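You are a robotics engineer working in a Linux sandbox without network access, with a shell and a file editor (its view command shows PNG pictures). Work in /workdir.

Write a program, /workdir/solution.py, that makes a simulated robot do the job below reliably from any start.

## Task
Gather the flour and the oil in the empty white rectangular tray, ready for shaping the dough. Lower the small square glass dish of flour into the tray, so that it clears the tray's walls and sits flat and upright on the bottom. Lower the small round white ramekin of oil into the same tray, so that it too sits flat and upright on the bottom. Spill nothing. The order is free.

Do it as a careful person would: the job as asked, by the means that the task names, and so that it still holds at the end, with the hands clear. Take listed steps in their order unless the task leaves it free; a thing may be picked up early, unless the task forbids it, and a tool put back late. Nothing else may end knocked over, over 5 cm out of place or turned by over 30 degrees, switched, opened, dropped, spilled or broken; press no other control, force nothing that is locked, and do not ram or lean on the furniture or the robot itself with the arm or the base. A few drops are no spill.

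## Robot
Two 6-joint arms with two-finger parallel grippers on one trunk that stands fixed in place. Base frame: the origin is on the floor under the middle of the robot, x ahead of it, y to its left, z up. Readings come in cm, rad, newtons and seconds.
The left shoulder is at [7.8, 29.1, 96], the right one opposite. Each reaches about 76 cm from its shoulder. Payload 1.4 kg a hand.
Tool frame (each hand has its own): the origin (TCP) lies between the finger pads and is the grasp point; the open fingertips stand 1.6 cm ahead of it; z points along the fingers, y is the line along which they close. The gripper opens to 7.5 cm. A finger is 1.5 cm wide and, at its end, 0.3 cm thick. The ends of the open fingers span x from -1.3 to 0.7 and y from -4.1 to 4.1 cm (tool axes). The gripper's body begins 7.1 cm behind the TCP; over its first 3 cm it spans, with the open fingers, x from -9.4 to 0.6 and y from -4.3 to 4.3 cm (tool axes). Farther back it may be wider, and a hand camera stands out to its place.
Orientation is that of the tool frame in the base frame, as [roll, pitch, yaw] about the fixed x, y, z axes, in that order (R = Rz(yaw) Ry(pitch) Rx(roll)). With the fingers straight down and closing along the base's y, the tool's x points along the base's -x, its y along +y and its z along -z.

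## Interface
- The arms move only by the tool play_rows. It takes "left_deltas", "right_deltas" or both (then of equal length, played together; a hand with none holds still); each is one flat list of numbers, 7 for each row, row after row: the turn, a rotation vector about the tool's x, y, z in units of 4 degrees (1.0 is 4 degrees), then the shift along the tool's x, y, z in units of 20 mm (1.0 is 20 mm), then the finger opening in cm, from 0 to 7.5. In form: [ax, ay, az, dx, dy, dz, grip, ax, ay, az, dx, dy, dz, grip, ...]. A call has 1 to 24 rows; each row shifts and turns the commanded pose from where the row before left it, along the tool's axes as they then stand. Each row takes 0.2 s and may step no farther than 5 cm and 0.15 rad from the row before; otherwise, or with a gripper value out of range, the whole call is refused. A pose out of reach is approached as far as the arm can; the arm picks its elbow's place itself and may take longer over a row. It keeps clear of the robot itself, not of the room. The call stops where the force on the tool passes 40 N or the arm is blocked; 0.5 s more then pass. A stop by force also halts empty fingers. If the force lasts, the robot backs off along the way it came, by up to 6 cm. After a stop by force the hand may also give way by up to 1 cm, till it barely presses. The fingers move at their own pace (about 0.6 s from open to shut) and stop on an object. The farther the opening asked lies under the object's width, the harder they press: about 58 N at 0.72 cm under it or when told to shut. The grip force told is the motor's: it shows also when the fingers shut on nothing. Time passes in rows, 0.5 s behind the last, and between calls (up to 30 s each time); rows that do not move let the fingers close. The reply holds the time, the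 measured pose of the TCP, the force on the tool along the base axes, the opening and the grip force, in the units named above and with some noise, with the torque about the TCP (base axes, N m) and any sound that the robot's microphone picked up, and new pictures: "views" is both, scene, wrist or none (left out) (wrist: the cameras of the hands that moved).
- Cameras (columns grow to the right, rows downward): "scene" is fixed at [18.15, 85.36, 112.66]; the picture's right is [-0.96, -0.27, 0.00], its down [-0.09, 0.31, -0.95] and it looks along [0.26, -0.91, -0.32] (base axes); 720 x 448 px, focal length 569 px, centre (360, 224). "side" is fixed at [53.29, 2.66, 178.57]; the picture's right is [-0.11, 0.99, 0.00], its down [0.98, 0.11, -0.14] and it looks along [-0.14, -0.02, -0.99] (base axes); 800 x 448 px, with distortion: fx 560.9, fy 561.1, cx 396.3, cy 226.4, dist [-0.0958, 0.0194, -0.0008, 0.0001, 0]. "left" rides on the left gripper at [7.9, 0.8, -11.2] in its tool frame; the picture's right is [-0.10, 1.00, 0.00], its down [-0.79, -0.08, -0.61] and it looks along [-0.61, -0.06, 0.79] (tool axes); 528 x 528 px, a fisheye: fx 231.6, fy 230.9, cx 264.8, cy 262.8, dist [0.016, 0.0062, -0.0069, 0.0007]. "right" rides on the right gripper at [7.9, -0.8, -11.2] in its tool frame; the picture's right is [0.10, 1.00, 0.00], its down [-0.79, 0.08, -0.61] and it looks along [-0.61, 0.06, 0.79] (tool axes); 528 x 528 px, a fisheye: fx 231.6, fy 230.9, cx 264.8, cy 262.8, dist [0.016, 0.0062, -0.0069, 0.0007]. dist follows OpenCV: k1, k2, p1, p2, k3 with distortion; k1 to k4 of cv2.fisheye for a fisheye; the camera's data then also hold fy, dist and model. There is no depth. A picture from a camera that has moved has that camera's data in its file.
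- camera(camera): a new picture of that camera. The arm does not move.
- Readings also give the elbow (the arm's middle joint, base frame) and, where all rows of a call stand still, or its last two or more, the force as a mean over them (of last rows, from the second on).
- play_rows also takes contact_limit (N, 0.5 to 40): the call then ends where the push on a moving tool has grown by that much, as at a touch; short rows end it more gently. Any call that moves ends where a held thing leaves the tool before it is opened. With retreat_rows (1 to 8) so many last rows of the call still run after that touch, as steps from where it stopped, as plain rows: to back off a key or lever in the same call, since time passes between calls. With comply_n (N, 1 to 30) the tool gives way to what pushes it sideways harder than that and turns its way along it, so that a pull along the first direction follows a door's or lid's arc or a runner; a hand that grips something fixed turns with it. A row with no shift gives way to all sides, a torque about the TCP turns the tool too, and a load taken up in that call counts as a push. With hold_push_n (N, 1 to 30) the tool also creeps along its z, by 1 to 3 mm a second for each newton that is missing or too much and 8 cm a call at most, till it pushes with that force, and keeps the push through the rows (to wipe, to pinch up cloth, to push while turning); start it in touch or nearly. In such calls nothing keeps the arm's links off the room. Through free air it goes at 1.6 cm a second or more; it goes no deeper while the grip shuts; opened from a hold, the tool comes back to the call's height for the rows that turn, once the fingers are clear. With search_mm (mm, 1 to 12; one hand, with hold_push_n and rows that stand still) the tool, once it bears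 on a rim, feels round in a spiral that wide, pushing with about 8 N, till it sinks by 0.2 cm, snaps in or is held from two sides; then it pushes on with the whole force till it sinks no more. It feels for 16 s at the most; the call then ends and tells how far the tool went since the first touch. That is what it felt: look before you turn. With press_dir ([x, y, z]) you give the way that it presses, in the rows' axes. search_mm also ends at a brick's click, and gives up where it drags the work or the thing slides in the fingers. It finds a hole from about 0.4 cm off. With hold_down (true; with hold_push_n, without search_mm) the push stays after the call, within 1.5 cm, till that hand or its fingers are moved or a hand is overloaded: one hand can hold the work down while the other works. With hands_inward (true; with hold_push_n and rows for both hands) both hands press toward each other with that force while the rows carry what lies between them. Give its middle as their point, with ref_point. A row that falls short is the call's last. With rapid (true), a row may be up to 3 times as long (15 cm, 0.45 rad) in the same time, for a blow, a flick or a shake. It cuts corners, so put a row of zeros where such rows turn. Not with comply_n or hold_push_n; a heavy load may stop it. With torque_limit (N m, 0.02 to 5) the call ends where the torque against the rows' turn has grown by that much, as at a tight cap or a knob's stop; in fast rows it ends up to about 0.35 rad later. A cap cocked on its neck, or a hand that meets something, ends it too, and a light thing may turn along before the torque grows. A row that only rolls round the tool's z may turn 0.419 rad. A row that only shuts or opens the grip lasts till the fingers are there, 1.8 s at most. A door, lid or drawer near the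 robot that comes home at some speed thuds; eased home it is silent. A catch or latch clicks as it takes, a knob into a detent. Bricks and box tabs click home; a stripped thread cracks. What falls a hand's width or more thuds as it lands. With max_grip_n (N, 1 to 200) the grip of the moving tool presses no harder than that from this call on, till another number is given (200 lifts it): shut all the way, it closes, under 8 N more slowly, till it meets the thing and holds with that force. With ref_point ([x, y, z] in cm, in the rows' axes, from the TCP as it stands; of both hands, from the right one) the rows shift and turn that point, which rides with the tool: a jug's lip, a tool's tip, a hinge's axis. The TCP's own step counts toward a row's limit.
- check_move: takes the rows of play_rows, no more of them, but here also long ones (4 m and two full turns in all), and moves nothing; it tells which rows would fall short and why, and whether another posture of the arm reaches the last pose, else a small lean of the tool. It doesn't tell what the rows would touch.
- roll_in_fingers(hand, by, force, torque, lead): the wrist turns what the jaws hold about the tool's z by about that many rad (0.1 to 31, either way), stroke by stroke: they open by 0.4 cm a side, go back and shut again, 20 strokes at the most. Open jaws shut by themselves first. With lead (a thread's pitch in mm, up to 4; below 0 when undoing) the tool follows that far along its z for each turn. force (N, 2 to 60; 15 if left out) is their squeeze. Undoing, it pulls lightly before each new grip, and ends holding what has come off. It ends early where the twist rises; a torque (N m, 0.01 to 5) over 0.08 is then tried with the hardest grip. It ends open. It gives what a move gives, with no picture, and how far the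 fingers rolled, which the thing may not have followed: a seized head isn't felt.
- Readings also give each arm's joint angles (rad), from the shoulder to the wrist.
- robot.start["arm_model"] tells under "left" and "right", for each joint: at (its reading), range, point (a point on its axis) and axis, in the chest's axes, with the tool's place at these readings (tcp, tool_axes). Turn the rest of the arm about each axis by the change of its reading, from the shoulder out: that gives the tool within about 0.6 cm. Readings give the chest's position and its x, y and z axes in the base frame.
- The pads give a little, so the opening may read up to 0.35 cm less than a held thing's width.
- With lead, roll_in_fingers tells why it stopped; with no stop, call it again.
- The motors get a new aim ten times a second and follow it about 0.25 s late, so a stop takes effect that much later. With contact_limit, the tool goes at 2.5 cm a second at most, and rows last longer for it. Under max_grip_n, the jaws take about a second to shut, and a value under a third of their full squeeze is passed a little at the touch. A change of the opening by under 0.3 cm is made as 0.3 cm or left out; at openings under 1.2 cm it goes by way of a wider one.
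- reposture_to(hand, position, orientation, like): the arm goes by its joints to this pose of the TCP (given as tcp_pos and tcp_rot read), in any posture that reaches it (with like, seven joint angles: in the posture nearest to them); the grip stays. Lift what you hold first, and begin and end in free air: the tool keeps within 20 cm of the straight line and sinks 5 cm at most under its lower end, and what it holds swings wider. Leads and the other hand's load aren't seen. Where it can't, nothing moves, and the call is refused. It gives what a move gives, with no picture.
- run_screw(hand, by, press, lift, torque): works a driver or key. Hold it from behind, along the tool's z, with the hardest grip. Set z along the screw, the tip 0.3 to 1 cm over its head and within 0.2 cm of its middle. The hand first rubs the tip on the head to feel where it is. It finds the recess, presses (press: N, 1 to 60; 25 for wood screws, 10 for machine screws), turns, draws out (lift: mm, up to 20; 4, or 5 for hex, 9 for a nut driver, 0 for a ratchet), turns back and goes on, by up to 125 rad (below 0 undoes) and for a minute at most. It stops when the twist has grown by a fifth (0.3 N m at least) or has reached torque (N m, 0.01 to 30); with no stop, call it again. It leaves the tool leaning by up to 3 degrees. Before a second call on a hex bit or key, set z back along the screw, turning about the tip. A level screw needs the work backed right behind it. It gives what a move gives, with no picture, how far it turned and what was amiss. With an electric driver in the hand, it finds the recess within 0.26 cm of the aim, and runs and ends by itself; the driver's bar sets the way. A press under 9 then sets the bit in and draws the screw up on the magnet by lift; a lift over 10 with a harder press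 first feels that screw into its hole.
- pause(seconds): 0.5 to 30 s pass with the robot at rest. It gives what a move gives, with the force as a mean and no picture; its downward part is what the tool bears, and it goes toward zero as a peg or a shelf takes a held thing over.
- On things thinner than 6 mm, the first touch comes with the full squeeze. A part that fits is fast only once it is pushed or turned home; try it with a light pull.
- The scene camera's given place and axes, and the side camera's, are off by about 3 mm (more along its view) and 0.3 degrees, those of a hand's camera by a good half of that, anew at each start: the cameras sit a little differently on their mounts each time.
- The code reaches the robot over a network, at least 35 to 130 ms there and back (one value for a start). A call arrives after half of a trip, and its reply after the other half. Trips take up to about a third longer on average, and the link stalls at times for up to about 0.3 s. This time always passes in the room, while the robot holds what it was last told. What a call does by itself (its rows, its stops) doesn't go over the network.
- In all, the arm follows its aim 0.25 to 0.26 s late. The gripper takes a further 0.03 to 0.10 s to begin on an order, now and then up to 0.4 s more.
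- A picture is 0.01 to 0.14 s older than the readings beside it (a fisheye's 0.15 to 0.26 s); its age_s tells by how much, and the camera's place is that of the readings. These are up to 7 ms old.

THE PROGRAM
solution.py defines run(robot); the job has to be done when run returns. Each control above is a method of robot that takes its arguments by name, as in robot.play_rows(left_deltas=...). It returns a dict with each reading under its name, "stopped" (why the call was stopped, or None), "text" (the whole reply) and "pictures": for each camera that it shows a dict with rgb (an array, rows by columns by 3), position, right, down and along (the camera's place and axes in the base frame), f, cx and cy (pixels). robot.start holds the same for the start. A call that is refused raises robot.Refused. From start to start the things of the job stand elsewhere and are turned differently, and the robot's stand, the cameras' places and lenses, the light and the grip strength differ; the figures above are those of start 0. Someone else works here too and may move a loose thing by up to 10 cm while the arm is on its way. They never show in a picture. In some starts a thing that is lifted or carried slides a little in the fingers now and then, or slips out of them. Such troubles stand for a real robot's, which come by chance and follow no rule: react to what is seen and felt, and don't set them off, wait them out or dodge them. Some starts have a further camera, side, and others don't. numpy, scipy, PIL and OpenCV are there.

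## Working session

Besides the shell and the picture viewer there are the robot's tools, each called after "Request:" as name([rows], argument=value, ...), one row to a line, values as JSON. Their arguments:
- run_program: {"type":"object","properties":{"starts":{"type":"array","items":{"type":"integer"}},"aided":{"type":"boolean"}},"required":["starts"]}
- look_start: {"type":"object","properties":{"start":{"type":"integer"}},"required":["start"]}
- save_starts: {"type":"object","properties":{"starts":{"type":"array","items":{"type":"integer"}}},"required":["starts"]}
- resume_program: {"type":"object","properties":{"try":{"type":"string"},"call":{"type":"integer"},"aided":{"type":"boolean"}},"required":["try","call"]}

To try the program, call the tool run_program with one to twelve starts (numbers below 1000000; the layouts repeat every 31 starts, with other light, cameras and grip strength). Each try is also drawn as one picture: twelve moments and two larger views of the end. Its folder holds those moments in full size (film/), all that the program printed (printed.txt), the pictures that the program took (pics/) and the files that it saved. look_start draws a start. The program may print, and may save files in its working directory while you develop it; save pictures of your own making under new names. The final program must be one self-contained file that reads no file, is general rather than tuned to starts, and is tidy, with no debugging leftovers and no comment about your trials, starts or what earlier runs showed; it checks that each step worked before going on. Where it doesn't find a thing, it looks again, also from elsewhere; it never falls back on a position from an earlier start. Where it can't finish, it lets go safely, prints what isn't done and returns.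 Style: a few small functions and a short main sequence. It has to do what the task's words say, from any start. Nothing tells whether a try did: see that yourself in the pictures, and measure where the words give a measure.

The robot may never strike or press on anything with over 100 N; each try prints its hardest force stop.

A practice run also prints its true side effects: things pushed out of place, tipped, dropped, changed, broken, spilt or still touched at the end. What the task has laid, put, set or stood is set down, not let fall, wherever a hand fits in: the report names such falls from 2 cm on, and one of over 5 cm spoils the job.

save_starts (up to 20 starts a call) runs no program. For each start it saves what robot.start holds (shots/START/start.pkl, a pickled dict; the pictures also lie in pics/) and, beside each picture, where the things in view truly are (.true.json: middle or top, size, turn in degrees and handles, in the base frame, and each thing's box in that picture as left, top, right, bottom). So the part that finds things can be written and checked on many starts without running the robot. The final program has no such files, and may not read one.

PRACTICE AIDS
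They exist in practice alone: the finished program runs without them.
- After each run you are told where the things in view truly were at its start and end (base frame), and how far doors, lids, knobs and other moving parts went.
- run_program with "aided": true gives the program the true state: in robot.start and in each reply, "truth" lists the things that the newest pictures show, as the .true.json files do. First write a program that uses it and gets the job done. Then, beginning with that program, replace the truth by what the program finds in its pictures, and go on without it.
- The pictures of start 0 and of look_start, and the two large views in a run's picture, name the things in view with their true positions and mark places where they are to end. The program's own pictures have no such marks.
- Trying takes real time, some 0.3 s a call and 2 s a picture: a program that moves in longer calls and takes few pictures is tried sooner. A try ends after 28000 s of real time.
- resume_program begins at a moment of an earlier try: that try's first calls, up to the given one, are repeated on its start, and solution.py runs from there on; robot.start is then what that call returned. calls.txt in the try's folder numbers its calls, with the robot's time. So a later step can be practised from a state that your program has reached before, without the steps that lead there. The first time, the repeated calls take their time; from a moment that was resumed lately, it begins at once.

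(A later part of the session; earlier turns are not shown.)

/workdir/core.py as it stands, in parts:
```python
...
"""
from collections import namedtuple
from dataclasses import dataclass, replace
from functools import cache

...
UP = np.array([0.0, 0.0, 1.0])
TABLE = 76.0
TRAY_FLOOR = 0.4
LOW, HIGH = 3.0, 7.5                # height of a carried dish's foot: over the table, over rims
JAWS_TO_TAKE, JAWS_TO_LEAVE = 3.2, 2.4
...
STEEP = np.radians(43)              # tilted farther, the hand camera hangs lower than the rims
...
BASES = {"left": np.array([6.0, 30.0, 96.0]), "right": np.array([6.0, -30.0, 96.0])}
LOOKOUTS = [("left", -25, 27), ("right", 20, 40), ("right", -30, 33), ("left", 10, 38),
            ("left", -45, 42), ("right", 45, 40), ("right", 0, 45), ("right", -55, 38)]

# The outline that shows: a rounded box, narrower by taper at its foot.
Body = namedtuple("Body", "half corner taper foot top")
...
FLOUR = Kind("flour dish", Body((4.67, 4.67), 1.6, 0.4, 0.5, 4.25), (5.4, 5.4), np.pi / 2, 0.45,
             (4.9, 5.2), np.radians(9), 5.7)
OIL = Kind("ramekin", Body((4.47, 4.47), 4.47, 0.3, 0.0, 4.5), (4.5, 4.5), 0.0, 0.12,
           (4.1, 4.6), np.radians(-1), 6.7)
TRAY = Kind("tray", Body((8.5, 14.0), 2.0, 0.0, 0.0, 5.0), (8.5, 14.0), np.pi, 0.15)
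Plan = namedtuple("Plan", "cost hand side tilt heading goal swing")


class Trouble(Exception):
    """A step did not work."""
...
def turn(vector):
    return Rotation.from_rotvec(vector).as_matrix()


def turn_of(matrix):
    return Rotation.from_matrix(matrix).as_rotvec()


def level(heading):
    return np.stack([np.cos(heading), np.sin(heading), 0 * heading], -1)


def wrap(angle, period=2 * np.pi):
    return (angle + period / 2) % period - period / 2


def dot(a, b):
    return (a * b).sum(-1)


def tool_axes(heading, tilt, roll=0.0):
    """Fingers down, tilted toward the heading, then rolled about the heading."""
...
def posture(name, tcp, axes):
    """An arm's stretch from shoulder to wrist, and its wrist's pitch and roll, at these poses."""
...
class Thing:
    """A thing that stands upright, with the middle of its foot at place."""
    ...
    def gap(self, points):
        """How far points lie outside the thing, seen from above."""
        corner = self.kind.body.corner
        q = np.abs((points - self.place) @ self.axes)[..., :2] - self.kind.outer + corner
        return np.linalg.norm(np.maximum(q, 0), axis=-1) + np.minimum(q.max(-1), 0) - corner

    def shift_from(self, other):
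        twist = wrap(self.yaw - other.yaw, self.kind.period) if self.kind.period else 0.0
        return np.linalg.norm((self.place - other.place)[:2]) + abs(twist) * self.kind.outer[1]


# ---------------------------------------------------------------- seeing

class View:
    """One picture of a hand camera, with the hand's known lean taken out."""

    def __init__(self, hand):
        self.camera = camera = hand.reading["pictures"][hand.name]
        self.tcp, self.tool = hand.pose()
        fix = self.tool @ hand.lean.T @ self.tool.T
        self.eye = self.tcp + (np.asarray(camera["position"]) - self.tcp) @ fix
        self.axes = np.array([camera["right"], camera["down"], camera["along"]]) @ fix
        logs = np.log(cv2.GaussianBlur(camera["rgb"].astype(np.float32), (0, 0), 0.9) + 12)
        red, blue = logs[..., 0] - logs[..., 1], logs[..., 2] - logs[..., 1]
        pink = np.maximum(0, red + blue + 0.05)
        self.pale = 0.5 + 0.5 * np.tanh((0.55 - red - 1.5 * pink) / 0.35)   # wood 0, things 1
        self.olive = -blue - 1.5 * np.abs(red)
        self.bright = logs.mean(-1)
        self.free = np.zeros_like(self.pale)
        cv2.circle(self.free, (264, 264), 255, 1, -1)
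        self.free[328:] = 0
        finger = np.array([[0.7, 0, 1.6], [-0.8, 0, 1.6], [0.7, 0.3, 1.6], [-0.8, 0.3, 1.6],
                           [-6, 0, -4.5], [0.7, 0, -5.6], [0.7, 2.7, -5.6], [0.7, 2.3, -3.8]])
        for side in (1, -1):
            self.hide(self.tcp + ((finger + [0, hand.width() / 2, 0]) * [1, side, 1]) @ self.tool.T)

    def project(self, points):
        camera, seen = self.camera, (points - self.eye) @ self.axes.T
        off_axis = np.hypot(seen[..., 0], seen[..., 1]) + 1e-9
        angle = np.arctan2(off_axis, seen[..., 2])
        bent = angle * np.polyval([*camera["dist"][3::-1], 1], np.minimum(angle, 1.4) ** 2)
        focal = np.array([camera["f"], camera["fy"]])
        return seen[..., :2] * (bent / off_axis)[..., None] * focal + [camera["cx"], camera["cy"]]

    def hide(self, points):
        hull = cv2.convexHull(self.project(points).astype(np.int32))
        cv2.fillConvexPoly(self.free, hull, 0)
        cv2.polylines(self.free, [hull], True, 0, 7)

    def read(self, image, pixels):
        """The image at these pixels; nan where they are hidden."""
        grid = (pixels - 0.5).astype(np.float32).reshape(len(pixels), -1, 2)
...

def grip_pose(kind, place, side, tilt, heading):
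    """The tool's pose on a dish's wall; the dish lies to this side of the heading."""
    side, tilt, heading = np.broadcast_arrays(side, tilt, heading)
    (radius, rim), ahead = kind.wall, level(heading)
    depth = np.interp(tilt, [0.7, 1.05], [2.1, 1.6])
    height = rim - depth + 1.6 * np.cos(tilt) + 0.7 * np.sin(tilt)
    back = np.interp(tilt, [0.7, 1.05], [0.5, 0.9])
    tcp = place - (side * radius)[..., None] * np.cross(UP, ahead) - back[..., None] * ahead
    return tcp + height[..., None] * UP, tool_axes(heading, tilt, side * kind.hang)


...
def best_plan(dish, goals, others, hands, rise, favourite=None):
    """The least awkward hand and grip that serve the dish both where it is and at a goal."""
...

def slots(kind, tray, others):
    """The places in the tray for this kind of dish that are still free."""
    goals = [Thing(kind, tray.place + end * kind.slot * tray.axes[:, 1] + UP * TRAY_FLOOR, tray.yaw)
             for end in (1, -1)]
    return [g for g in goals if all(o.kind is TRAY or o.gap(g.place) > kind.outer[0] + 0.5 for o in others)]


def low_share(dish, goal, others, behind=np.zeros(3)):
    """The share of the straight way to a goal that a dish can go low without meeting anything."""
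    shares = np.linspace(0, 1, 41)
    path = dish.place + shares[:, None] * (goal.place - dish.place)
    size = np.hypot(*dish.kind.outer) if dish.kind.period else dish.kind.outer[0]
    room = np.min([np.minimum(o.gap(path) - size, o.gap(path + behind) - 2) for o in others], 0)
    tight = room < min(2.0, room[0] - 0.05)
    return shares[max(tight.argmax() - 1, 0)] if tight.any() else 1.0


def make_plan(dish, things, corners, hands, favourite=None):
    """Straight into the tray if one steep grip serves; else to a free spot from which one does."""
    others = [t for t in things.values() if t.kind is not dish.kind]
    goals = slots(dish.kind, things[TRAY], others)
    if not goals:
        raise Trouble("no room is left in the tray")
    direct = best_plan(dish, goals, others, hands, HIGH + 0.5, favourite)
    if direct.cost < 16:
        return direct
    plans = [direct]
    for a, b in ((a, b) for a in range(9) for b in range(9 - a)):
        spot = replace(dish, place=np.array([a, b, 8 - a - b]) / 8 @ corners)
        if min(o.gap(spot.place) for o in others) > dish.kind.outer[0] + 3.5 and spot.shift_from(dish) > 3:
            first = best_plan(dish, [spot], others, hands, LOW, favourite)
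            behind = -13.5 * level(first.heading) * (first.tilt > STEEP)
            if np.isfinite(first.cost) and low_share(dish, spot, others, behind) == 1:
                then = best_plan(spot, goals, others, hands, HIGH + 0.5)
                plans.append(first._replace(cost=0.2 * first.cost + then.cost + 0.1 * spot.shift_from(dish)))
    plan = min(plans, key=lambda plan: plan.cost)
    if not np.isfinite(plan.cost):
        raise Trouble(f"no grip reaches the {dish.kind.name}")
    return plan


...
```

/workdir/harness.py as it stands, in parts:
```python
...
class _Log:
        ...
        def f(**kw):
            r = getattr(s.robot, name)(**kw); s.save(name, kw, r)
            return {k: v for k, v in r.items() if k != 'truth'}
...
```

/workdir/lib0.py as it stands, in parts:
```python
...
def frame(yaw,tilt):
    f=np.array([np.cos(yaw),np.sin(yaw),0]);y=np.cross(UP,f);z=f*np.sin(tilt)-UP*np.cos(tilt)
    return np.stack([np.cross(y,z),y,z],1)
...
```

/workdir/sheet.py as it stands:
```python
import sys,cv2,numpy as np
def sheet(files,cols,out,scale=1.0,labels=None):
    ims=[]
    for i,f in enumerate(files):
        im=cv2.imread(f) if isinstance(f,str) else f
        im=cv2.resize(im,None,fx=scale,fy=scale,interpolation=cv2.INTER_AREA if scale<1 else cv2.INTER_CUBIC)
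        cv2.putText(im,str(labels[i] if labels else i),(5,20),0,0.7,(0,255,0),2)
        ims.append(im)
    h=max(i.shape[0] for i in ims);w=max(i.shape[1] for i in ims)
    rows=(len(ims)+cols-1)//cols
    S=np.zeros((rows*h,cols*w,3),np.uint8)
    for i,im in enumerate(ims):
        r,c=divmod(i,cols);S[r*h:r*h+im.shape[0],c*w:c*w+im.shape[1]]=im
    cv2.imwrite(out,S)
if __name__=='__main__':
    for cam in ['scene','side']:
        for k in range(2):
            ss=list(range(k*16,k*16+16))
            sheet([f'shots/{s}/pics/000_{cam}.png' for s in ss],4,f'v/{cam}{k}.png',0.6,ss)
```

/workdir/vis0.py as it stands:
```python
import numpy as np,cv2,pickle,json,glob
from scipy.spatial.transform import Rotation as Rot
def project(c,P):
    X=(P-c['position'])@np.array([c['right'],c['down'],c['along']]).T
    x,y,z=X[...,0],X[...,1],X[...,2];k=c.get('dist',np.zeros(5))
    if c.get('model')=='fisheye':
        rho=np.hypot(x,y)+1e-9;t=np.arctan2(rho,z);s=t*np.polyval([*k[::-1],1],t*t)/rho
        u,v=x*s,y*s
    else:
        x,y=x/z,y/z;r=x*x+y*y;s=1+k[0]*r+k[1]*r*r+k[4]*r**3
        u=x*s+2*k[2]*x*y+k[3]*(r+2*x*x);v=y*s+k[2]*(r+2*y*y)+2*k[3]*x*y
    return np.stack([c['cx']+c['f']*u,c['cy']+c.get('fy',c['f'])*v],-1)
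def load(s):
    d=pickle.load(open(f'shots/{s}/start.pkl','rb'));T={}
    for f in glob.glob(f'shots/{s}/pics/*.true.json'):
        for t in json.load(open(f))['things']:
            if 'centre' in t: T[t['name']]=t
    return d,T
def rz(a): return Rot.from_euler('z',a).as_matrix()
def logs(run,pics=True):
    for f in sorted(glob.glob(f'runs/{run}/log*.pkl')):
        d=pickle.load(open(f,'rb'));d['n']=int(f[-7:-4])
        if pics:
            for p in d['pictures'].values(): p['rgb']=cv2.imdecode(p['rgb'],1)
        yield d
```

```bash
cd /workdir && cp core.py core_v1.py && python - <<'EOF'
s=open('core.py').read()
head=s[:s.index('# ---------------------------------------------------------------- seeing')]
head=head.replace('''from collections import namedtuple
''','''from collections import namedtuple
from contextlib import suppress
''')
a=head.index('LOOKOUTS =');b=head.index('# The outline that shows')
head=head[:a]+'''LOOKOUTS = [(45, 15), (58, -12), (45, -50), (35, 35), (68, 8), (33, -10), (62, -45), (60, 40)]

'''+head[b:]
head=head.replace('''Plan = namedtuple("Plan", "cost hand side tilt heading goal swing")
''','''DISHES = (FLOUR, OIL)

Sight = namedtuple("Sight", "thing lean match seen oil")
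Plan = namedtuple("Plan", "cost hand side tilt heading goal swing")
''')
head=head.replace('''    def shift_from(self, other):
        twist = wrap(self.yaw - other.yaw, self.kind.period) if self.kind.period else 0.0
        return np.linalg.norm((self.place - other.place)[:2]) + abs(twist) * self.kind.outer[1]
''','''    def distance(self, other):
        return np.linalg.norm((self.place - other.place)[:2])

    def holds(self, other):
        return other.kind is not self.kind and self.gap(other.place) < -3

    def moved(self, old, new):
        """This thing, carried along with another from its old pose to its new one."""
        return Thing(self.kind, new.place + new.axes @ old.axes.T @ (self.place - old.place),
                     self.yaw + new.yaw - old.yaw)
''')
head=head.replace('''def dot(a, b):''','''def nearest_yaw(yaw, wanted, period):
    """Of the turns at which a thing looks the same, the one nearest to the wanted one."""
    return wanted + wrap(yaw - wanted, period) if period else wanted


def dot(a, b):''')
body='''# ---------------------------------------------------------------- seeing

class View:
    """One picture of a hand camera, with the hand's known lean taken out."""

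    def __init__(self, hand):
        self.camera = camera = hand.reading["pictures"][hand.name]
        self.tcp, self.tool = hand.pose()
        fix = self.tool @ hand.lean.T @ self.tool.T
        self.eye = self.tcp + (np.asarray(camera["position"]) - self.tcp) @ fix
        self.axes = np.array([camera["right"], camera["down"], camera["along"]]) @ fix
        soft = cv2.GaussianBlur(camera["rgb"].astype(np.float32), (0, 0), 0.9)
        self.free = cv2.circle(np.zeros(soft.shape[:2], np.float32), (264, 264), 255, 1, -1)
        self.free[328:] = 0
        finger = np.array([[0.7, 0, 1.6], [-0.8, 0, 1.6], [0.7, 0.3, 1.6], [-0.8, 0.3, 1.6],
                           [-6, 0, -4.5], [0.7, 0, -5.6], [0.7, 2.7, -5.6], [0.7, 2.3, -3.8]])
        for side in (1, -1):
            self.hide(self.tcp + ((finger + [0, hand.width() / 2, 0]) * [1, side, 1]) @ self.tool.T)
        red, green, blue = np.log(soft + 12).transpose(2, 0, 1)
        pink = np.maximum(0, red + blue - 2 * green + 0.05)
        self.pale = 0.5 + 0.5 * np.tanh((0.55 - red + green - 1.5 * pink) / 0.35)   # wood is 0
        self.white = blue - np.percentile(blue[self.free > 0], 20)
        self.olive = green - blue - 1.5 * np.abs(red - green)
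        self.rough = np.sqrt(cv2.cornerMinEigenVal(soft.mean(-1), 7).clip(0))

    def project(self, points):
        camera, seen = self.camera, (points - self.eye) @ self.axes.T
        off_axis = np.hypot(seen[..., 0], seen[..., 1]) + 1e-9
        angle = np.arctan2(off_axis, seen[..., 2])
        bent = angle * np.polyval([*camera["dist"][3::-1], 1], np.minimum(angle, 1.4) ** 2)
        focal = np.array([camera["f"], camera["fy"]])
        return seen[..., :2] * (bent / off_axis)[..., None] * focal + [camera["cx"], camera["cy"]]

    def cover(self, points):
        hull = cv2.convexHull(self.project(points).astype(np.int32))
        return cv2.fillConvexPoly(np.zeros(self.free.shape, np.uint8), hull, 1)

    def hide(self, points):
        self.free[cv2.dilate(self.cover(points), np.ones((7, 7), np.uint8)) > 0] = 0

    def read(self, image, pixels):
        """The image at these pixels; nan where they are hidden."""
        grid = (pixels - 0.5).astype(np.float32).reshape(len(pixels), -1, 2)
        value, free = (cv2.remap(i, grid, None, cv2.INTER_LINEAR) for i in (image, self.free))
        return np.where(free > 0.99, value, np.nan).reshape(pixels.shape[:-1])

    def mean(self, image, points):
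        """The image's mean over each row of points; nan where most of them are hidden."""
        values = self.read(image, self.project(points))
        count = np.isfinite(values).sum(1)
        return np.nansum(values, 1) / np.where(count > 0.4 * values.shape[1], count, np.nan)


@cache
def ring(body, count=72):
    """Points round the body's top edge, at height 0, and their outward normals."""
    a, b = np.array(body.half) - body.corner
    angles = np.r_[np.linspace(np.arange(4), np.arange(1, 5), 9, axis=1).ravel(), 4] * np.pi / 2
    centres = np.repeat([[a, b, 0], [-a, b, 0], [-a, -b, 0], [a, -b, 0], [a, b, 0]], [9] * 4 + [1], 0)
    path = centres + body.corner * level(angles)
    run = np.r_[0, np.cumsum(np.linalg.norm(np.diff(path, axis=0), axis=1) + 1e-9)]
    at = (np.arange(count) + 0.5) / count * run[-1]
    return np.stack([np.interp(at, run, c) for c in path.T], 1), level(np.interp(at, run, angles))


def rims(body, scale=1.0):
    """The body's lower and upper edge, scaled about its middle."""
    (points, normals), middle = ring(body), UP * (body.foot + body.top) / 2
    edges = np.array([points - body.taper * normals + UP * body.foot, points + UP * body.top])
    return middle + scale * (edges - middle)


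def outline(body, eye):
    """Points and tangents of the outline seen from eye, in the body's own frame."""
    (foot, top), normals = rims(body), ring(body)[1]
    facing = dot(normals * (body.top - body.foot) - UP * body.taper, eye - top) > 0
    points, tangents = [np.where(facing[:, None], foot, top)], [np.cross(UP, normals)]
    for k in np.flatnonzero(facing != np.roll(facing, 1)):
        k -= facing[k]
        points.append(foot[k] + np.linspace(0.1, 0.8, 7)[:, None] * (top[k] - foot[k]))
        tangents.append(np.tile((top[k] - foot[k]) / 5, (7, 1)))
    return np.vstack(points), np.vstack(tangents)


def match_edges(view, body, place, axes, width):
    """Outline points, the sharp pale edges near them, their normals and how well they match."""
    points, tangents = outline(body, axes.T @ (view.eye - place))
    pixels = view.project(place + points @ axes.T)
    normals = (view.project(place + (points + 0.05 * tangents) @ axes.T) - pixels)[:, ::-1] * [1, -1]
    normals *= np.sign(dot(normals, pixels - view.project(place + 2.5 * axes[:, 2])))[:, None]
    normals /= np.linalg.norm(normals, axis=1, keepdims=True) + 1e-9
    span = int(2.5 * width) + 1
    steps = np.arange(-span - 5, span + 6)
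    line = view.read(view.pale, pixels[:, None] + steps[:, None] * normals[:, None])
    fine, broad = line[:, 3:-7] - line[:, 7:-3], line[:, :-10] - line[:, 10:]
    edge = np.nan_to_num(np.fmin(fine, 1.6 * fine - 0.6 * broad)).clip(0) ** 2
    near = np.exp(-0.5 * (steps[5:-5] / width) ** 2)
    pull = (edge / (edge + 0.25 ** 2) * near) ** 2
    shift = pull @ steps[5:-5] / (pull.sum(1) + 1e-12)
    match = (edge / (edge + 0.08 ** 2) * near).max(1)
    match[np.isnan(fine[:, span])] = np.nan
    return points, pixels + normals * shift[:, None], normals, match


def fit(view, kind, place, axes, prior, search=1.5):
    """The pose whose outline suits the picture and the prior; its match and the share in sight."""
    scale = view.camera["f"] / np.linalg.norm(view.eye - place)
    finest = max(1.3, 0.13 * scale)
    for width in np.geomspace(max(search * scale, finest), finest, 14):
        points, edges, normals, match = match_edges(view, kind.body, place, axes, width)
        weight = np.sqrt(np.nan_to_num(match)) / np.hypot(width, 2 * kind.noise * scale)

        def misfit(step):
            p, a = place + step[:3], turn(step[3:]) @ axes
            return np.r_[weight * dot(view.project(p + points @ a.T) - edges, normals), prior(p, a)]

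        now = misfit(np.zeros(6))
        slope = np.stack([(misfit(1e-4 * e) - now) / 1e-4 for e in np.eye(6)], 1)
        step = -1.2 * np.linalg.solve(slope.T @ slope + np.diag([0.03] * 3 + [3] * 3), slope.T @ now)
        place, axes = place + step[:3], turn(step[3:]) @ axes
    points, _, _, match = match_edges(view, kind.body, place, axes, finest)
    size = np.isfinite(match) / np.linalg.norm(place + points @ axes.T - view.eye, axis=1)
    return place, axes, np.nan_to_num(match) @ size / (size.sum() + 1e-9), np.isfinite(match).mean()


def is_white(view, body, place, axes):
    inside = view.cover(place + np.vstack(rims(body, 0.85)) @ axes.T) * view.free > 0
    return inside.sum() > 30 and (view.pale[inside] > 0.6).mean() > 0.9 and np.median(view.white[inside]) > 0.5


def patch(body, scale, height):
    """Points that fill a level patch shaped like the body."""
    return np.vstack(ring(body, 16)[0] * scale * np.sqrt(np.linspace(0.1, 1, 4))[:, None, None]) + UP * height


def oiliness(view, places, axes):
    """How much more olive the middle of a ramekin at each of these places is than its rim."""
    middle, rim = patch(OIL.body, 0.4, 3.2), ring(OIL.body, 24)[0] * 0.95 + UP * 4.5
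    return np.subtract(*(view.mean(view.olive, places[:, None] + p @ axes.T) for p in (middle, rim)))


def sight(view, guess, sure=np.inf, search=1.5):
    """Fit a standing thing near a guess that is sure to so many cm; None if it isn't there."""
    def prior(p, a):
        height = a[:, 2] @ (view.tcp - p) - (view.tcp[2] - TABLE)
        twist = turn_of(a @ guess.axes.T)[2]
        return np.r_[a[:2, 2] / 0.04, height / 0.6, (p - guess.place)[:2] / sure, twist * 20 / sure]

    place, axes, match, seen = fit(view, guess.kind, guess.place, guess.axes, prior, search)
    if axes[2, 2] < np.cos(0.17) or not is_white(view, guess.kind.body, place, axes):
        return None
    lean = turn(np.cross(axes[:, 2], UP))
    upright, ray = lean @ axes, view.eye - place - 3.2 * UP
    thing = Thing(guess.kind, view.tcp + lean @ (place - view.tcp), np.arctan2(upright[1, 0], upright[0, 0]))
    oil = oiliness(view, place[None], axes)[0] if ray[2] > 0.5 * np.linalg.norm(ray) else np.nan
    return Sight(thing, lean, match, seen, oil)


def likely_places(view, kind, centre, radius):
    """The few poses round the centre whose outline best parts pale from wood."""
    step = 2.0 if kind is TRAY else 1.0
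    grid = np.mgrid[-radius:radius:step, -radius:radius:step, 0:1].reshape(3, -1).T + [*centre[:2], TABLE]
    grid = grid[(grid[:, 0] > 18) & (np.hypot(grid[:, 0] - 6, abs(grid[:, 1]) - 30) < 85)]
    if len(grid):
        grid = grid[~(view.read(view.pale, view.project(grid[None] + UP * 3))[0] < 0.6)]
    if not len(grid):
        return []
    yaws = np.arange(0, kind.period or 0.1, np.radians(10 if kind is TRAY else 15))
    scores = []
    for yaw in yaws:
        points, normals = (v @ turn(UP * yaw).T for v in ring(kind.body, 28))
        points = grid[:, None] + points
        points[..., 2] += np.where(dot(points - view.eye, normals) > 0, kind.body.top, kind.body.foot)
        inner, outer = (view.read(view.pale, view.project(points + s * normals)) for s in (-1.2 * step, step))
        scores.append(np.nan_to_num((inner - outer).clip(-0.1, 0.5), nan=0.12).mean(1))
    score, turned, found = np.max(scores, 0), np.argmax(scores, 0), []
    while len(found) < 5 and score.max() > 0.15:
        best = score.argmax()
        found.append(Thing(kind, grid[best], yaws[turned[best]]))
        score[np.linalg.norm(grid - grid[best], axis=1) < 4] = 0
    return found


def quality(found):
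    return found.match * min(1.0, found.seen + 0.15) if found else 0.0


def detect(view, kind, centre, radius):
    """The best sight of this kind round the centre, or None; only the ramekin may hold oil."""
    sights = filter(None, (sight(view, guess) for guess in likely_places(view, kind, centre, radius)))
    return max((s for s in sights if kind is TRAY or (s.oil > 0.1 if kind is OIL else s.oil < 0.07)),
               key=quality, default=None)


def contents(view, tray):
    """The dishes in the tray: on its white, smooth floor they show by their oil and their flour."""
    grid = np.mgrid[-4:4.1:0.5, -10:10.1:0.5, 0:1].reshape(3, -1).T @ tray.axes.T + tray.place + UP * TRAY_FLOOR
    oil = np.nan_to_num(oiliness(view, grid, tray.axes))
    rough = view.mean(view.rough.clip(0, 5), grid[:, None] + patch(FLOUR.body, 0.9, 4.25) @ tray.axes.T)
    found = {}
    for kind, score, enough in ((OIL, oil, 0.1), (FLOUR, np.nan_to_num(rough), 2.0)):
        for other in found.values():
            score[other.gap(grid) < 3.5] = 0
        if score.max() > enough:
            weights = (score - 0.8 * score.max()).clip(0)
            found[kind] = Thing(kind, weights @ grid / weights.sum(), tray.yaw)
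    return found


# ---------------------------------------------------------------- moving

class Hand:
    def __init__(self, robot, name):
        self.robot, self.name, self.reading = robot, name, robot.start
        self.lean = np.eye(3)           # from the tool's axes as read to the true ones
        self.aim = self.read_axes()     # the commanded axes, along which rows are given
        self.jaws = 7.5
        self.load = None                # the held dish's kind, place and axes in the tool frame

    def read_axes(self):
        return Rotation.from_euler("xyz", self.reading[self.name + "_tcp_rot"]).as_matrix()

    def pose(self):
        return np.array(self.reading[self.name + "_tcp_pos"]), self.read_axes() @ self.lean

    def width(self):
        return self.reading[self.name + "_grip_width"]

    def play(self, rows, **options):
        flat = [float(v) for row in rows for v in (*row, self.jaws)]
        self.reading = self.robot.play_rows(**{self.name + "_deltas": flat}, **options)
        if self.reading["stopped"] or np.linalg.norm(turn_of(self.aim.T @ self.read_axes())) > 0.15:
            self.aim = self.read_axes()
        if self.load and self.width() < 0.2:
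            name, self.load = self.load[0].name, None
            raise Trouble(f"the {name} has left the fingers")
        if self.reading["stopped"]:
            raise Trouble(self.reading["stopped"])

    def grip(self, opening):
        self.jaws = opening
        self.play(np.zeros((4, 6)))

    def step(self, shift, twist=np.zeros(3), speed=1.0):
        """Shift and turn the commanded pose along the base axes, easing in and out."""
        count = min(24, int(max(np.linalg.norm(shift), np.linalg.norm(twist) / 0.04) / speed) + 2)
        shares = np.minimum(np.minimum(np.arange(1, count + 1), np.arange(count, 0, -1)), 2.0)
        rows = []
        for share in shares / shares.sum():
            rows.append([*(self.aim.T @ twist * share / np.radians(4)), *(self.aim.T @ shift * share / 2)])
            self.aim = turn(twist * share) @ self.aim
        self.play(rows)

    def move(self, tcp, axes, speed=1.0, within=None):
        """Go straight to a pose; with within, go on making up for the soft joints' lag."""
        for attempt in range(4 if within else 1):
            here, now = self.pose()
            shift, twist = tcp - here, turn_of(axes @ now.T)
            if attempt and np.linalg.norm(shift) < within and np.linalg.norm(twist) < 0.035:
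                return
            self.step(shift, twist, speed)
        if within and np.linalg.norm(tcp - self.pose()[0]) > within + 1.0:
            raise Trouble(f"the {self.name} hand does not get to its place")

    def hover(self, point, height=110):
        """Go high above the table, with the camera on a point of it."""
        out = np.array(point[:2]) - BASES[self.name][:2]
        heading, distance = np.arctan2(out[1], out[0]), np.clip(np.linalg.norm(out) - 12, 27, 45)
        place = BASES[self.name] * [1, 1, 0] + distance * level(heading) + UP * height
        self.move(place, tool_axes(heading, np.radians(16 + 0.6 * (distance - 27))), speed=3)

    def park(self):
        self.hover(BASES[self.name] * [5, 1.5, 0], 106)

    def look(self):
        """A picture taken at rest."""
        for _ in range(3):
            before = self.pose()[0]
            self.play(np.zeros((1, 6)), views="wrist")
            if np.linalg.norm(self.pose()[0] - before) < 0.4:
                break
        return View(self)

    def learn_lean(self, found):
        """The clean outlines of the tray and the ramekin show which way is up."""
        if found.thing.kind is not FLOUR:
            self.lean = self.read_axes().T @ found.lean @ self.pose()[1]

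    def check_load(self):
        """See how the dish now sits in the jaws; returns the picture with the dish masked out."""
        view = self.look()
        kind, held, held_axes = self.load

        def pinched(p, a):
            shift, twist = view.tool.T @ (p - view.tcp) - held, turn_of(view.tool.T @ a @ held_axes.T)
            return np.r_[shift / [0.7, 0.2, 0.7], twist / [0.02, 0.08, 0.02]]

        place, axes = view.tcp + view.tool @ held, view.tool @ held_axes
        new_place, new_axes, match, _ = fit(view, kind, place, axes, pinched, 1.0)
        if match > 0.55:
            place, axes = new_place, new_axes
            self.load = kind, view.tool.T @ (place - view.tcp), view.tool.T @ axes
        view.hide(place + np.vstack(rims(kind.body, 1.15)) @ axes.T)
        return view

    def load_height(self):
        here, axes = self.pose()
        return (here + axes @ self.load[1])[2] - TABLE

    def bring(self, spot, height, speed=1.2, within=None):
        """Move the held dish, level, to this height over a spot."""
        _, held, held_axes = self.load
        axes = spot.axes @ held_axes.T
        tcp = spot.place + UP * height - axes @ held
        if (np.abs(posture(self.name, tcp, axes)) > [53, 1.62, 2.0]).any():
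            raise Trouble(f"the {self.name} hand can't reach that far with its grip")
        self.move(tcp, axes, speed, within)

    def set_down(self, spot):
        """Lower the dish till the ground bears it."""
        if self.load_height() > 6:
            self.bring(spot, 6.0, within=0.6)
            self.bring(spot, 3.0)
        self.bring(spot, 1.0, speed=0.7)
        self.bring(spot, -0.3, speed=0.5)
        self.step(-0.8 * UP, speed=0.4)

    def let_go(self):
        """Open the jaws a little and draw them out upward."""
        self.load = None
        if self.pose()[0][2] < TABLE + 20:
            self.grip(max(self.jaws, JAWS_TO_LEAVE))
            here, axes = self.pose()
            inward = (BASES[self.name] - here) * [1, 1, 0]
            self.move(here + 3.5 * UP, axes, speed=0.8)
            self.move(here + 11 * UP + 0.04 * inward, axes, speed=1.5)
            self.move(here + 18 * UP + 0.15 * inward, axes, speed=3)


# ---------------------------------------------------------------- planning

'''
plan=s[s.index('def grip_pose'):s.index('def slots(')]
rest='''def slots(kind, tray, others):
    """Where a dish may go in the tray: at either end, or amid the room that the other one leaves."""
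    along, offsets, end = tray.axes[:, 1], [kind.slot, -kind.slot], TRAY.outer[1] - 0.3
    for other in filter(tray.holds, others):
        at = (other.place - tray.place) @ along
        room = end + abs(at) - other.kind.outer[0]
        offsets = [-np.sign(at) * (end - room / 2)] if room > 2 * kind.outer[0] + 1.5 else []
    return [Thing(kind, tray.place + offset * along + UP * TRAY_FLOOR, tray.yaw) for offset in offsets]


def way_is_free(dish, goal, others, margin, behind=np.zeros(3)):
    """Whether a dish, and the hand camera behind it, can go low and straight to a goal."""
    path = dish.place + np.linspace(0, 1, 30)[:, None] * (goal.place - dish.place)
    size = np.hypot(*dish.kind.outer) if dish.kind.period else dish.kind.outer[0]
    rooms = [np.minimum(o.gap(path) - size, o.gap(path + behind) - 2) for o in others]
    return all(room.min() > min(margin, room[0] - 0.3) for room in rooms)


def free_spots(dish, others, corners):
    """Spots for a dish on the bare table between the places where the things first stood."""
    places = [np.array([a, b, 8 - a - b]) / 8 @ corners for a in range(9) for b in range(9 - a)]
    return [replace(dish, place=place + UP * dish.place[2]) for place in places
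            if min(o.gap(place) for o in others) > dish.kind.outer[0] + 4]


def make_plan(dish, tray, others, corners, hands, favourite=None):
    """Straight into the tray if one steep grip serves; else to a free spot from which one does."""
    goals = slots(dish.kind, tray, others)
    if not goals:
        raise Trouble("no room is left in the tray")
    plans = [best_plan(dish, goals, others, hands, HIGH + 0.5, favourite)]
    for spot in free_spots(dish, others, corners) if plans[0].cost > 16 else []:
        first = best_plan(dish, [spot], others, hands, LOW, favourite)
        behind = -13.5 * level(first.heading) * (first.tilt > STEEP)
        if np.isfinite(first.cost) and spot.distance(dish) > 3 and way_is_free(dish, spot, others, 3.5, behind):
            then = best_plan(spot, goals, others, hands, HIGH + 0.5)
            plans.append(first._replace(cost=0.2 * first.cost + then.cost + 0.1 * spot.distance(dish)))
    plan = min(plans, key=lambda plan: plan.cost)
    if not np.isfinite(plan.cost):
        raise Trouble(f"no grip reaches the {dish.kind.name}")
    return plan


# ---------------------------------------------------------------- the job

class Job:
    def __init__(self, robot):
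        self.hands = [Hand(robot, name) for name in BASES]
        self.hand = None        # the one at work; the other stays parked
        self.things = {}        # where each was last seen; a held dish: where it could be put back
        self.handled = set()
        self.corners = None

    def call_up(self, hand):
        if hand is not self.hand:
            next(other for other in self.hands if other is not hand).park()
            self.hand = hand

    def others(self, kind):
        return [thing for thing in self.things.values() if thing.kind is not kind]

    def left_to_do(self):
        return [k for k in DISHES if k not in self.things or not self.things[TRAY].holds(self.things[k])]

    def survey(self):
        """Look from one high place after another till the tray and both dishes have been seen well."""
        best = dict.fromkeys((TRAY, *DISHES))
        for kind, point in [(k, t.place) for k, t in self.things.items()] + [(None, p) for p in LOOKOUTS]:
            if quality(best.get(kind)) > 0.75:
                continue
            self.call_up(min(self.hands, key=lambda h: np.hypot(*(BASES[h.name][:2] - point[:2]))))
            self.hand.hover(point)
            view = self.hand.look()
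            found = {k: detect(view, k, view.tcp + 12 * view.axes[2], 45) for k in best}
            if quality(found[TRAY]) > 0.7:
                self.hand.learn_lean(found[TRAY])
                for k, dish in contents(View(self.hand), found[TRAY].thing).items():
                    if k in self.handled:
                        found[k] = Sight(dish, None, 1.0, 1.0, None)
            best = {k: max(best[k], found[k], key=quality) for k in best}
            if all(quality(b) > 0.75 for b in best.values()):
                break
        for kind, found in best.items():
            if quality(found) < 0.5:
                raise Trouble(f"the {kind.name} is not to be seen")
        self.things = {kind: found.thing for kind, found in best.items()}
        if self.corners is None:
            self.corners = np.array([thing.place * [1, 1, 0] for thing in self.things.values()])

    def relocate(self, view, kind):
        """Find a thing where it was last seen, or nearby; returns whether it shows."""
        last = self.things[kind]
        found = sight(view, last, sure=2.0, search=2.0)
        if not found or found.match < (0.45 if kind is FLOUR else 0.65):
            found = detect(view, kind, last.place, 14)
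            if not found or found.match < 0.65:
                return False
        if found.seen < 0.3:
            return False
        self.hand.learn_lean(found)
        now = replace(found.thing, yaw=nearest_yaw(found.thing.yaw, last.yaw, kind.period))
        for thing in filter(last.holds, self.others(kind)):
            self.things[thing.kind] = thing.moved(last, now)
        self.things[kind] = now
        return True

    def approach(self, kind):
        """Plan a grip, and look at the dish from above it till the plan suits what is seen."""
        favourite = None
        for _ in range(5):
            dish = self.things[kind]
            plan = make_plan(dish, self.things[TRAY], self.others(kind), self.corners, self.hands, favourite)
            tcp, axes = grip_pose(kind, dish.place, plan.side, plan.tilt, plan.heading)
            lookout = tcp + 11 * UP + (BASES[plan.hand.name] - tcp) * [0.06, 0.06, 0]
            here, now = plan.hand.pose()
            if favourite and np.linalg.norm(lookout - here) < 5 and np.linalg.norm(turn_of(axes @ now.T)) < 0.4:
                return plan
            self.call_up(plan.hand)
            favourite, plan.hand.jaws = plan.hand, JAWS_TO_TAKE
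            self.hand.move(lookout, axes, speed=2.5)
            self.relocate(self.hand.look(), TRAY)
            if not self.relocate(View(self.hand), kind):
                raise Trouble(f"the {kind.name} is not where it was")
        raise Trouble(f"no settled plan for the {kind.name}")

    def take(self, kind, plan):
        """Lower the jaws round the wall, looking again on the way, and shut them."""
        def grip():
            dish = self.things[kind]
            return grip_pose(kind, dish.place, plan.side, plan.tilt, nearest_yaw(dish.yaw, plan.heading, kind.period))

        hand, planned = self.hand, self.things[kind]
        hand.move(grip()[0] + 4.5 * UP, grip()[1], within=0.5)
        if not self.relocate(hand.look(), kind) or self.things[kind].distance(planned) > 2.5:
            raise Trouble(f"the {kind.name} has been moved")
        hand.move(grip()[0] + 2.3 * UP, grip()[1])
        hand.move(*grip(), within=0.4)
        self.relocate(hand.look(), kind)
        dish, (tcp, axes), (here, now) = self.things[kind], grip(), hand.pose()
        if np.linalg.norm(tcp - here) > 1.3:
            raise Trouble(f"the fingers did not get round the wall of the {kind.name}")
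        hand.grip(0.0)
        if not 0.2 < hand.width() < 1.6:
            raise Trouble(f"the fingers missed the wall of the {kind.name}")
        held, across = now.T @ (dish.place - here), axes[:, 1] @ (dish.place - tcp)
        hand.load = kind, np.array([held[0], across, held[2]]), axes.T @ dish.axes
        self.handled.add(kind)

    def carry(self, kind, plan):
        """Lift the dish and take it over its goal, low while the way is free, looking after each leg."""
        hand, dish, height = self.hand, self.things[kind], LOW
        goal = replace(plan.goal, yaw=nearest_yaw(plan.goal.yaw, dish.yaw + plan.swing, kind.period))
        into_tray = self.things[TRAY].holds(goal)
        hand.bring(dish, LOW, speed=0.7, within=1.0)
        for _ in range(14):
            tray = self.things[TRAY]
            seen = self.relocate(hand.check_load(), TRAY)
            if into_tray:
                goal = goal.moved(tray, self.things[TRAY])
            if goal.distance(dish) < 2.5 and abs(goal.yaw - dish.yaw) < 0.3:
                if into_tray and not seen:
                    raise Trouble("the tray is no longer in sight")
                return goal
            share = 1 / np.ceil(max(goal.distance(dish) / 9, abs(goal.yaw - dish.yaw) / 0.5))
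            ahead = Thing(kind, dish.place + share * (goal.place - dish.place), dish.yaw + share * (goal.yaw - dish.yaw))
            if height == LOW and not way_is_free(dish, ahead, self.others(kind), 2.5):
                if not into_tray:
                    return dish
                height = HIGH
                hand.bring(dish, HIGH, within=1.0)
            hand.bring(ahead, height)
            dish = ahead
            if height == LOW:
                self.things[kind] = dish
        raise Trouble("the tray keeps moving")

    def shift(self, kind):
        """Take a dish into the tray, or to a spot from which the tray can be reached."""
        plan = self.approach(kind)
        self.take(kind, plan)
        goal = self.carry(kind, plan)
        self.hand.set_down(goal)
        self.things[kind] = goal
        self.hand.let_go()

    def put_back(self):
        """Set a held dish down on the nearest bare spot."""
        if self.hand.load:
            spot = last = self.things[self.hand.load[0]]
            others = self.others(last.kind)
            if self.hand.load_height() > LOW + 2:
                if min(o.gap(last.place) for o in others) < last.kind.outer[0] + 1.5:
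                    spot = min(free_spots(last, others, self.corners), key=last.distance, default=last)
                self.hand.bring(spot, HIGH)
            self.hand.set_down(spot)
            self.things[spot.kind] = spot


def run(robot):
    job, troubles = Job(robot), (Trouble, robot.Refused)
    for moves_left in range(10, -1, -1):
        try:
            job.survey()
            if not job.left_to_do() or not moves_left:
                break
            job.shift(job.left_to_do()[0])
        except troubles as trouble:
            print(f"Starting over: {trouble}.")
            with suppress(*troubles):
                job.put_back()
            with suppress(*troubles):
                job.hand.let_go()
    with suppress(*troubles):
        job.hand.park()
    for kind in job.left_to_do():
        print(f"Not done: the {kind.name} is not in the tray.")
'''
open('core.py','w').write(head+body+plan+rest)
EOF
python - <<'EOF'
import sys;sys.path.insert(0,'/workdir')
from core import *
for d in(27,30,35,40,45):
  for z in(106,110):
    print(d,z,np.round(posture('left',np.array([6+d,30,z]),tool_axes(0.,np.radians(16+.6*(d-27)))),2))
EOF
cat > tdet.py <<'EOF'
import core,time,sys
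from core import *
from vis0 import logs,load
from sheet import sheet
np.set_printoptions(precision=1,suppress=True,linewidth=200)
NAMES={FLOUR:'flour tub',OIL:'oil dish',TRAY:'dough tray'}
class R: pass
def mkhand(d,name):
    r=R();r.start=d;return Hand(r,name)
def draw(view,kind,thing,lean,im):
    place=view.tcp+lean.T@(thing.place-view.tcp);axes=lean.T@thing.axes
    pts=outline(kind.body,axes.T@(view.eye-place))[0]
    for u in view.project(place+pts@axes.T): cv2.circle(im,tuple(int(x) for x in u),1,{FLOUR:(0,255,0),OIL:(255,0,255),TRAY:(255,0,0)}[kind],-1)
if __name__=='__main__':
  for run in['005_start0','005_start4','005_start6','005_start10','006_start0','006_start3','006_start6']:
    T={}
    for d in logs(run):
        for t in d.get('truth') or []:
            if 'centre' in t:T[t['name']]=t
        if not('survey' in d.get('tag','') or d.get('tag')=='look'):continue
        for n in d['pictures']:
            if n not in BASES: continue
            h=mkhand(d,n);v=View(h);out=[]
            for k in NAMES:
                t0=time.time();f=detect(v,k,v.tcp+12*v.axes[2],45);t=T[NAMES[k]]
                out.append('%s q%.2f o%.2f e%.1f'%(k.name[0],quality(f),f.oil,np.linalg.norm((f.thing.place-t['centre'])[:2])) if f else k.name[0]+' none')
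            if quality(f)>.6:
                h.learn_lean(f);c=contents(View(h),f.thing);out+=['IN %s %s'%(k.name[0],(x.place-T[NAMES[k]]['centre'])[:2]) for k,x in c.items()]
            print(run[4:],d['n'],' | '.join(out),'%.1fs'%(time.time()-t0))
EOF
python tdet.py
```

```text
27 106 [41.09  1.39  0.  ]
27 110 [44.48  1.56  0.  ]
30 106 [42.29  1.35  0.  ]
30 110 [45.59  1.53  0.  ]
35 106 [44.44  1.31  0.  ]
35 110 [47.57  1.5   0.  ]
40 106 [46.74  1.28  0.  ]
40 110 [49.71  1.51  0.  ]
45 106 [49.2  1.3  0. ]
45 110 [52.    1.67  0.  ]
start0 1 f q0.51 o-0.03 e98.5 | r q0.90 o0.30 e1.9 | t q0.87 o-0.03 e116.7 | IN f [  6.3 -95.7] 0.2s
start0 2 f q0.84 o0.01 e0.9 | r q0.95 o0.24 e2.0 | t q0.91 o-0.00 e2.1 | IN f [12.4 20.1] 0.2s
start0 3 f q0.95 o0.03 e1.3 | r q0.37 o0.15 e34.1 | t q0.92 o0.00 e0.3 | IN f [11.5 18.9] 0.2s
start0 4 f q0.91 o0.02 e1.2 | r q0.98 o0.30 e1.7 | t q0.85 o-0.01 e1.1 | IN f [10.  26.8] 0.2s
start4 1 f q0.95 o0.04 e2.9 | r q0.67 o0.16 e2.3 | t q0.45 o0.00 e94.6 0.2s
start4 2 f q0.43 o0.01 e29.1 | r q0.79 o0.11 e19.5 | t q0.90 o0.00 e1.0 | IN f [-23.9  16.5] 0.2s
start4 3 f q0.54 o0.03 e21.9 | r q0.82 o0.10 e19.4 | t q0.98 o-0.00 e1.6 | IN f [-21.9  16.3] 0.2s
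start4 4 f q0.56 o0.01 e2.7 | r q0.98 o0.29 e2.7 | t q0.85 o-0.00 e1.7 | IN f [-33.8  31.7] 0.2s
start6 1 f q0.94 o0.01 e1.7 | r q0.87 o0.26 e0.6 | t q0.54 o-0.04 e36.0 0.2s
start6 2 f q0.53 o0.00 e47.8 | r none | t q0.95 o-0.00 e2.5 | IN f [-4.2 27.7] 0.2s
start6 3 f q0.65 o0.03 e49.7 | r q0.38 o0.11 e72.5 | t q0.67 o-0.00 e2.4 | IN f [ 5.5 43.4] 0.2s
start6 4 f q0.48 o0.00 e27.5 | r none | t q0.85 o-0.00 e0.9 0.2s
start10 1 f q0.51 o0.06 e25.3 | r none | t q0.42 o-0.01 e92.2 0.2s
start10 2 f q0.95 o0.02 e0.5 | r q0.99 o0.25 e0.8 | t q0.86 o-0.00 e1.2 0.2s
start10 3 f q0.96 o0.03 e3.0 | r none | t q0.95 o-0.00 e1.6 | IN f [-10.8  11. ] 0.2s
start10 4 f q0.96 o0.02 e2.5 | r q0.61 o0.24 e2.3 | t q0.65 o-0.02 e2.0 | IN f [-18.9  20.7] 0.2s
start0 4 f q0.71 o-0.01 e1.1 | r none | t q0.94 o0.01 e1.7 | IN f [12. 19.] 0.2s
start0 7 f q0.93 o0.03 e1.8 | r q0.98 o0.29 e1.0 | t q0.86 o-0.00 e0.5 | IN f [10.6 26.3] 0.2s
start0 33 f q0.42 o-0.00 e6.4 | r none | t q0.78 o-0.00 e0.8 | IN f [0.6 0.3] 0.2s
start0 57 f none | r q0.95 o0.30 e0.2 | t q0.85 onan e0.4 | IN f [2.  0.8] 0.3s
start3 4 f q0.96 o0.05 e2.0 | r none | t q0.99 o-0.00 e2.0 | IN f [-8.  12.1] 0.2s
start3 7 f q0.95 o0.01 e0.2 | r q0.95 o0.28 e1.0 | t q0.83 o-0.00 e2.7 | IN f [-16.   29.8] 0.2s
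start6 4 f q0.59 o0.00 e47.4 | r none | t q0.94 o-0.00 e2.0 | IN f [-4.5 27.2] 0.2s
start6 7 f q0.47 o0.00 e27.4 | r none | t q0.99 o-0.00 e1.1 0.2s
start6 10 f q0.93 o0.01 e1.7 | r q0.82 o0.26 e0.8 | t q0.51 onan e2.1 0.2s
start6 40 f q0.49 o0.04 e21.2 | r none | t q0.78 o0.00 e1.4 | IN f [0.2 1.4] 0.2s
```

```bash
cd /workdir && cat > t4.py <<'EOF'
from tdet import *
ims=[];lab=[]
for run,ns in {'005_start0':[1,2,3,4],'005_start4':[2,3],'005_start6':[2,3,4],'006_start0':[4,7,33,57],'006_start6':[4,7,40]}.items():
    for d in logs(run):
        if d['n'] in ns:
            n=[n for n in d['pictures'] if n in BASES][0];h=mkhand(d,n);v=View(h);im=d['pictures'][n]['rgb'][:340,:,::-1].copy()
            for k in NAMES:
                f=detect(v,k,v.tcp+12*v.axes[2],45)
                if quality(f)>.6:draw(v,k,f.thing,f.lean,im)
            if f:
                h.learn_lean(f);v=View(h);tray=f.thing
                grid = np.mgrid[-4:4.1:0.5, -10:10.1:0.5, 0:1].reshape(3, -1).T @ tray.axes.T + tray.place + UP * TRAY_FLOOR
                P=grid[:, None] + patch(FLOUR.body, 0.9, 4.25) @ tray.axes.T
                R=v.read(v.rough,v.project(P));ok=np.isfinite(R).mean(1)>.5
                med=np.nanpercentile(R[ok],30,axis=1)
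                print(run,d['n'],'mean max %.2f min %.2f'%(np.nanmax(v.mean(v.rough.clip(0,5),P)),np.nanmin(v.mean(v.rough.clip(0,5),P))),'p30 max %.2f min %.2f'%(med.max(),med.min()),'noise %.2f %.2f'%tuple(np.percentile(v.rough[v.free>0],[10,50])))
            if (run,d['n']) in[('005_start0',1),('005_start4',2),('005_start4',3),('005_start6',3)]: ims.append(im);lab.append(d['n'])
sheet(ims,4,'v/a.png',0.9,lab)
EOF
python t4.py 2>/dev/null
```

```text
005_start0 1 mean max 5.00 min 5.00 p30 max 13.41 min 10.46 noise 0.75 1.17
005_start0 2 mean max 2.12 min 0.42 p30 max 1.23 min 0.37 noise 0.46 1.06
005_start0 3 mean max 2.61 min 0.19 p30 max 1.69 min 0.15 noise 0.46 1.01
005_start0 4 mean max 3.65 min 0.90 p30 max 2.72 min 0.78 noise 0.81 1.28
005_start4 2 mean max 2.16 min 0.87 p30 max 1.09 min 0.72 noise 0.82 1.32
005_start4 3 mean max 2.61 min 0.86 p30 max 1.43 min 0.72 noise 0.85 1.38
005_start6 2 mean max 3.16 min 0.52 p30 max 1.87 min 0.44 noise 0.62 1.15
005_start6 3 mean max 2.13 min 0.59 p30 max 1.21 min 0.49 noise 0.59 1.03
005_start6 4 mean max 1.83 min 0.41 p30 max 0.94 min 0.34 noise 0.45 0.93
006_start0 4 mean max 2.51 min 0.27 p30 max 1.50 min 0.22 noise 0.44 1.13
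006_start0 7 mean max 3.63 min 0.40 p30 max 2.81 min 0.33 noise 0.81 1.32
006_start0 33 mean max 4.51 min 0.38 p30 max 4.43 min 0.30 noise 0.47 0.95
006_start0 57 mean max 4.12 min 1.16 p30 max 3.79 min 0.57 noise 0.85 1.28
006_start6 4 mean max 3.54 min 0.56 p30 max 2.64 min 0.48 noise 0.58 1.09
006_start6 7 mean max 1.88 min 0.43 p30 max 0.94 min 0.36 noise 0.45 0.91
006_start6 40 mean max 4.59 min 0.49 p30 max 4.76 min 0.41 noise 0.47 0.95
```

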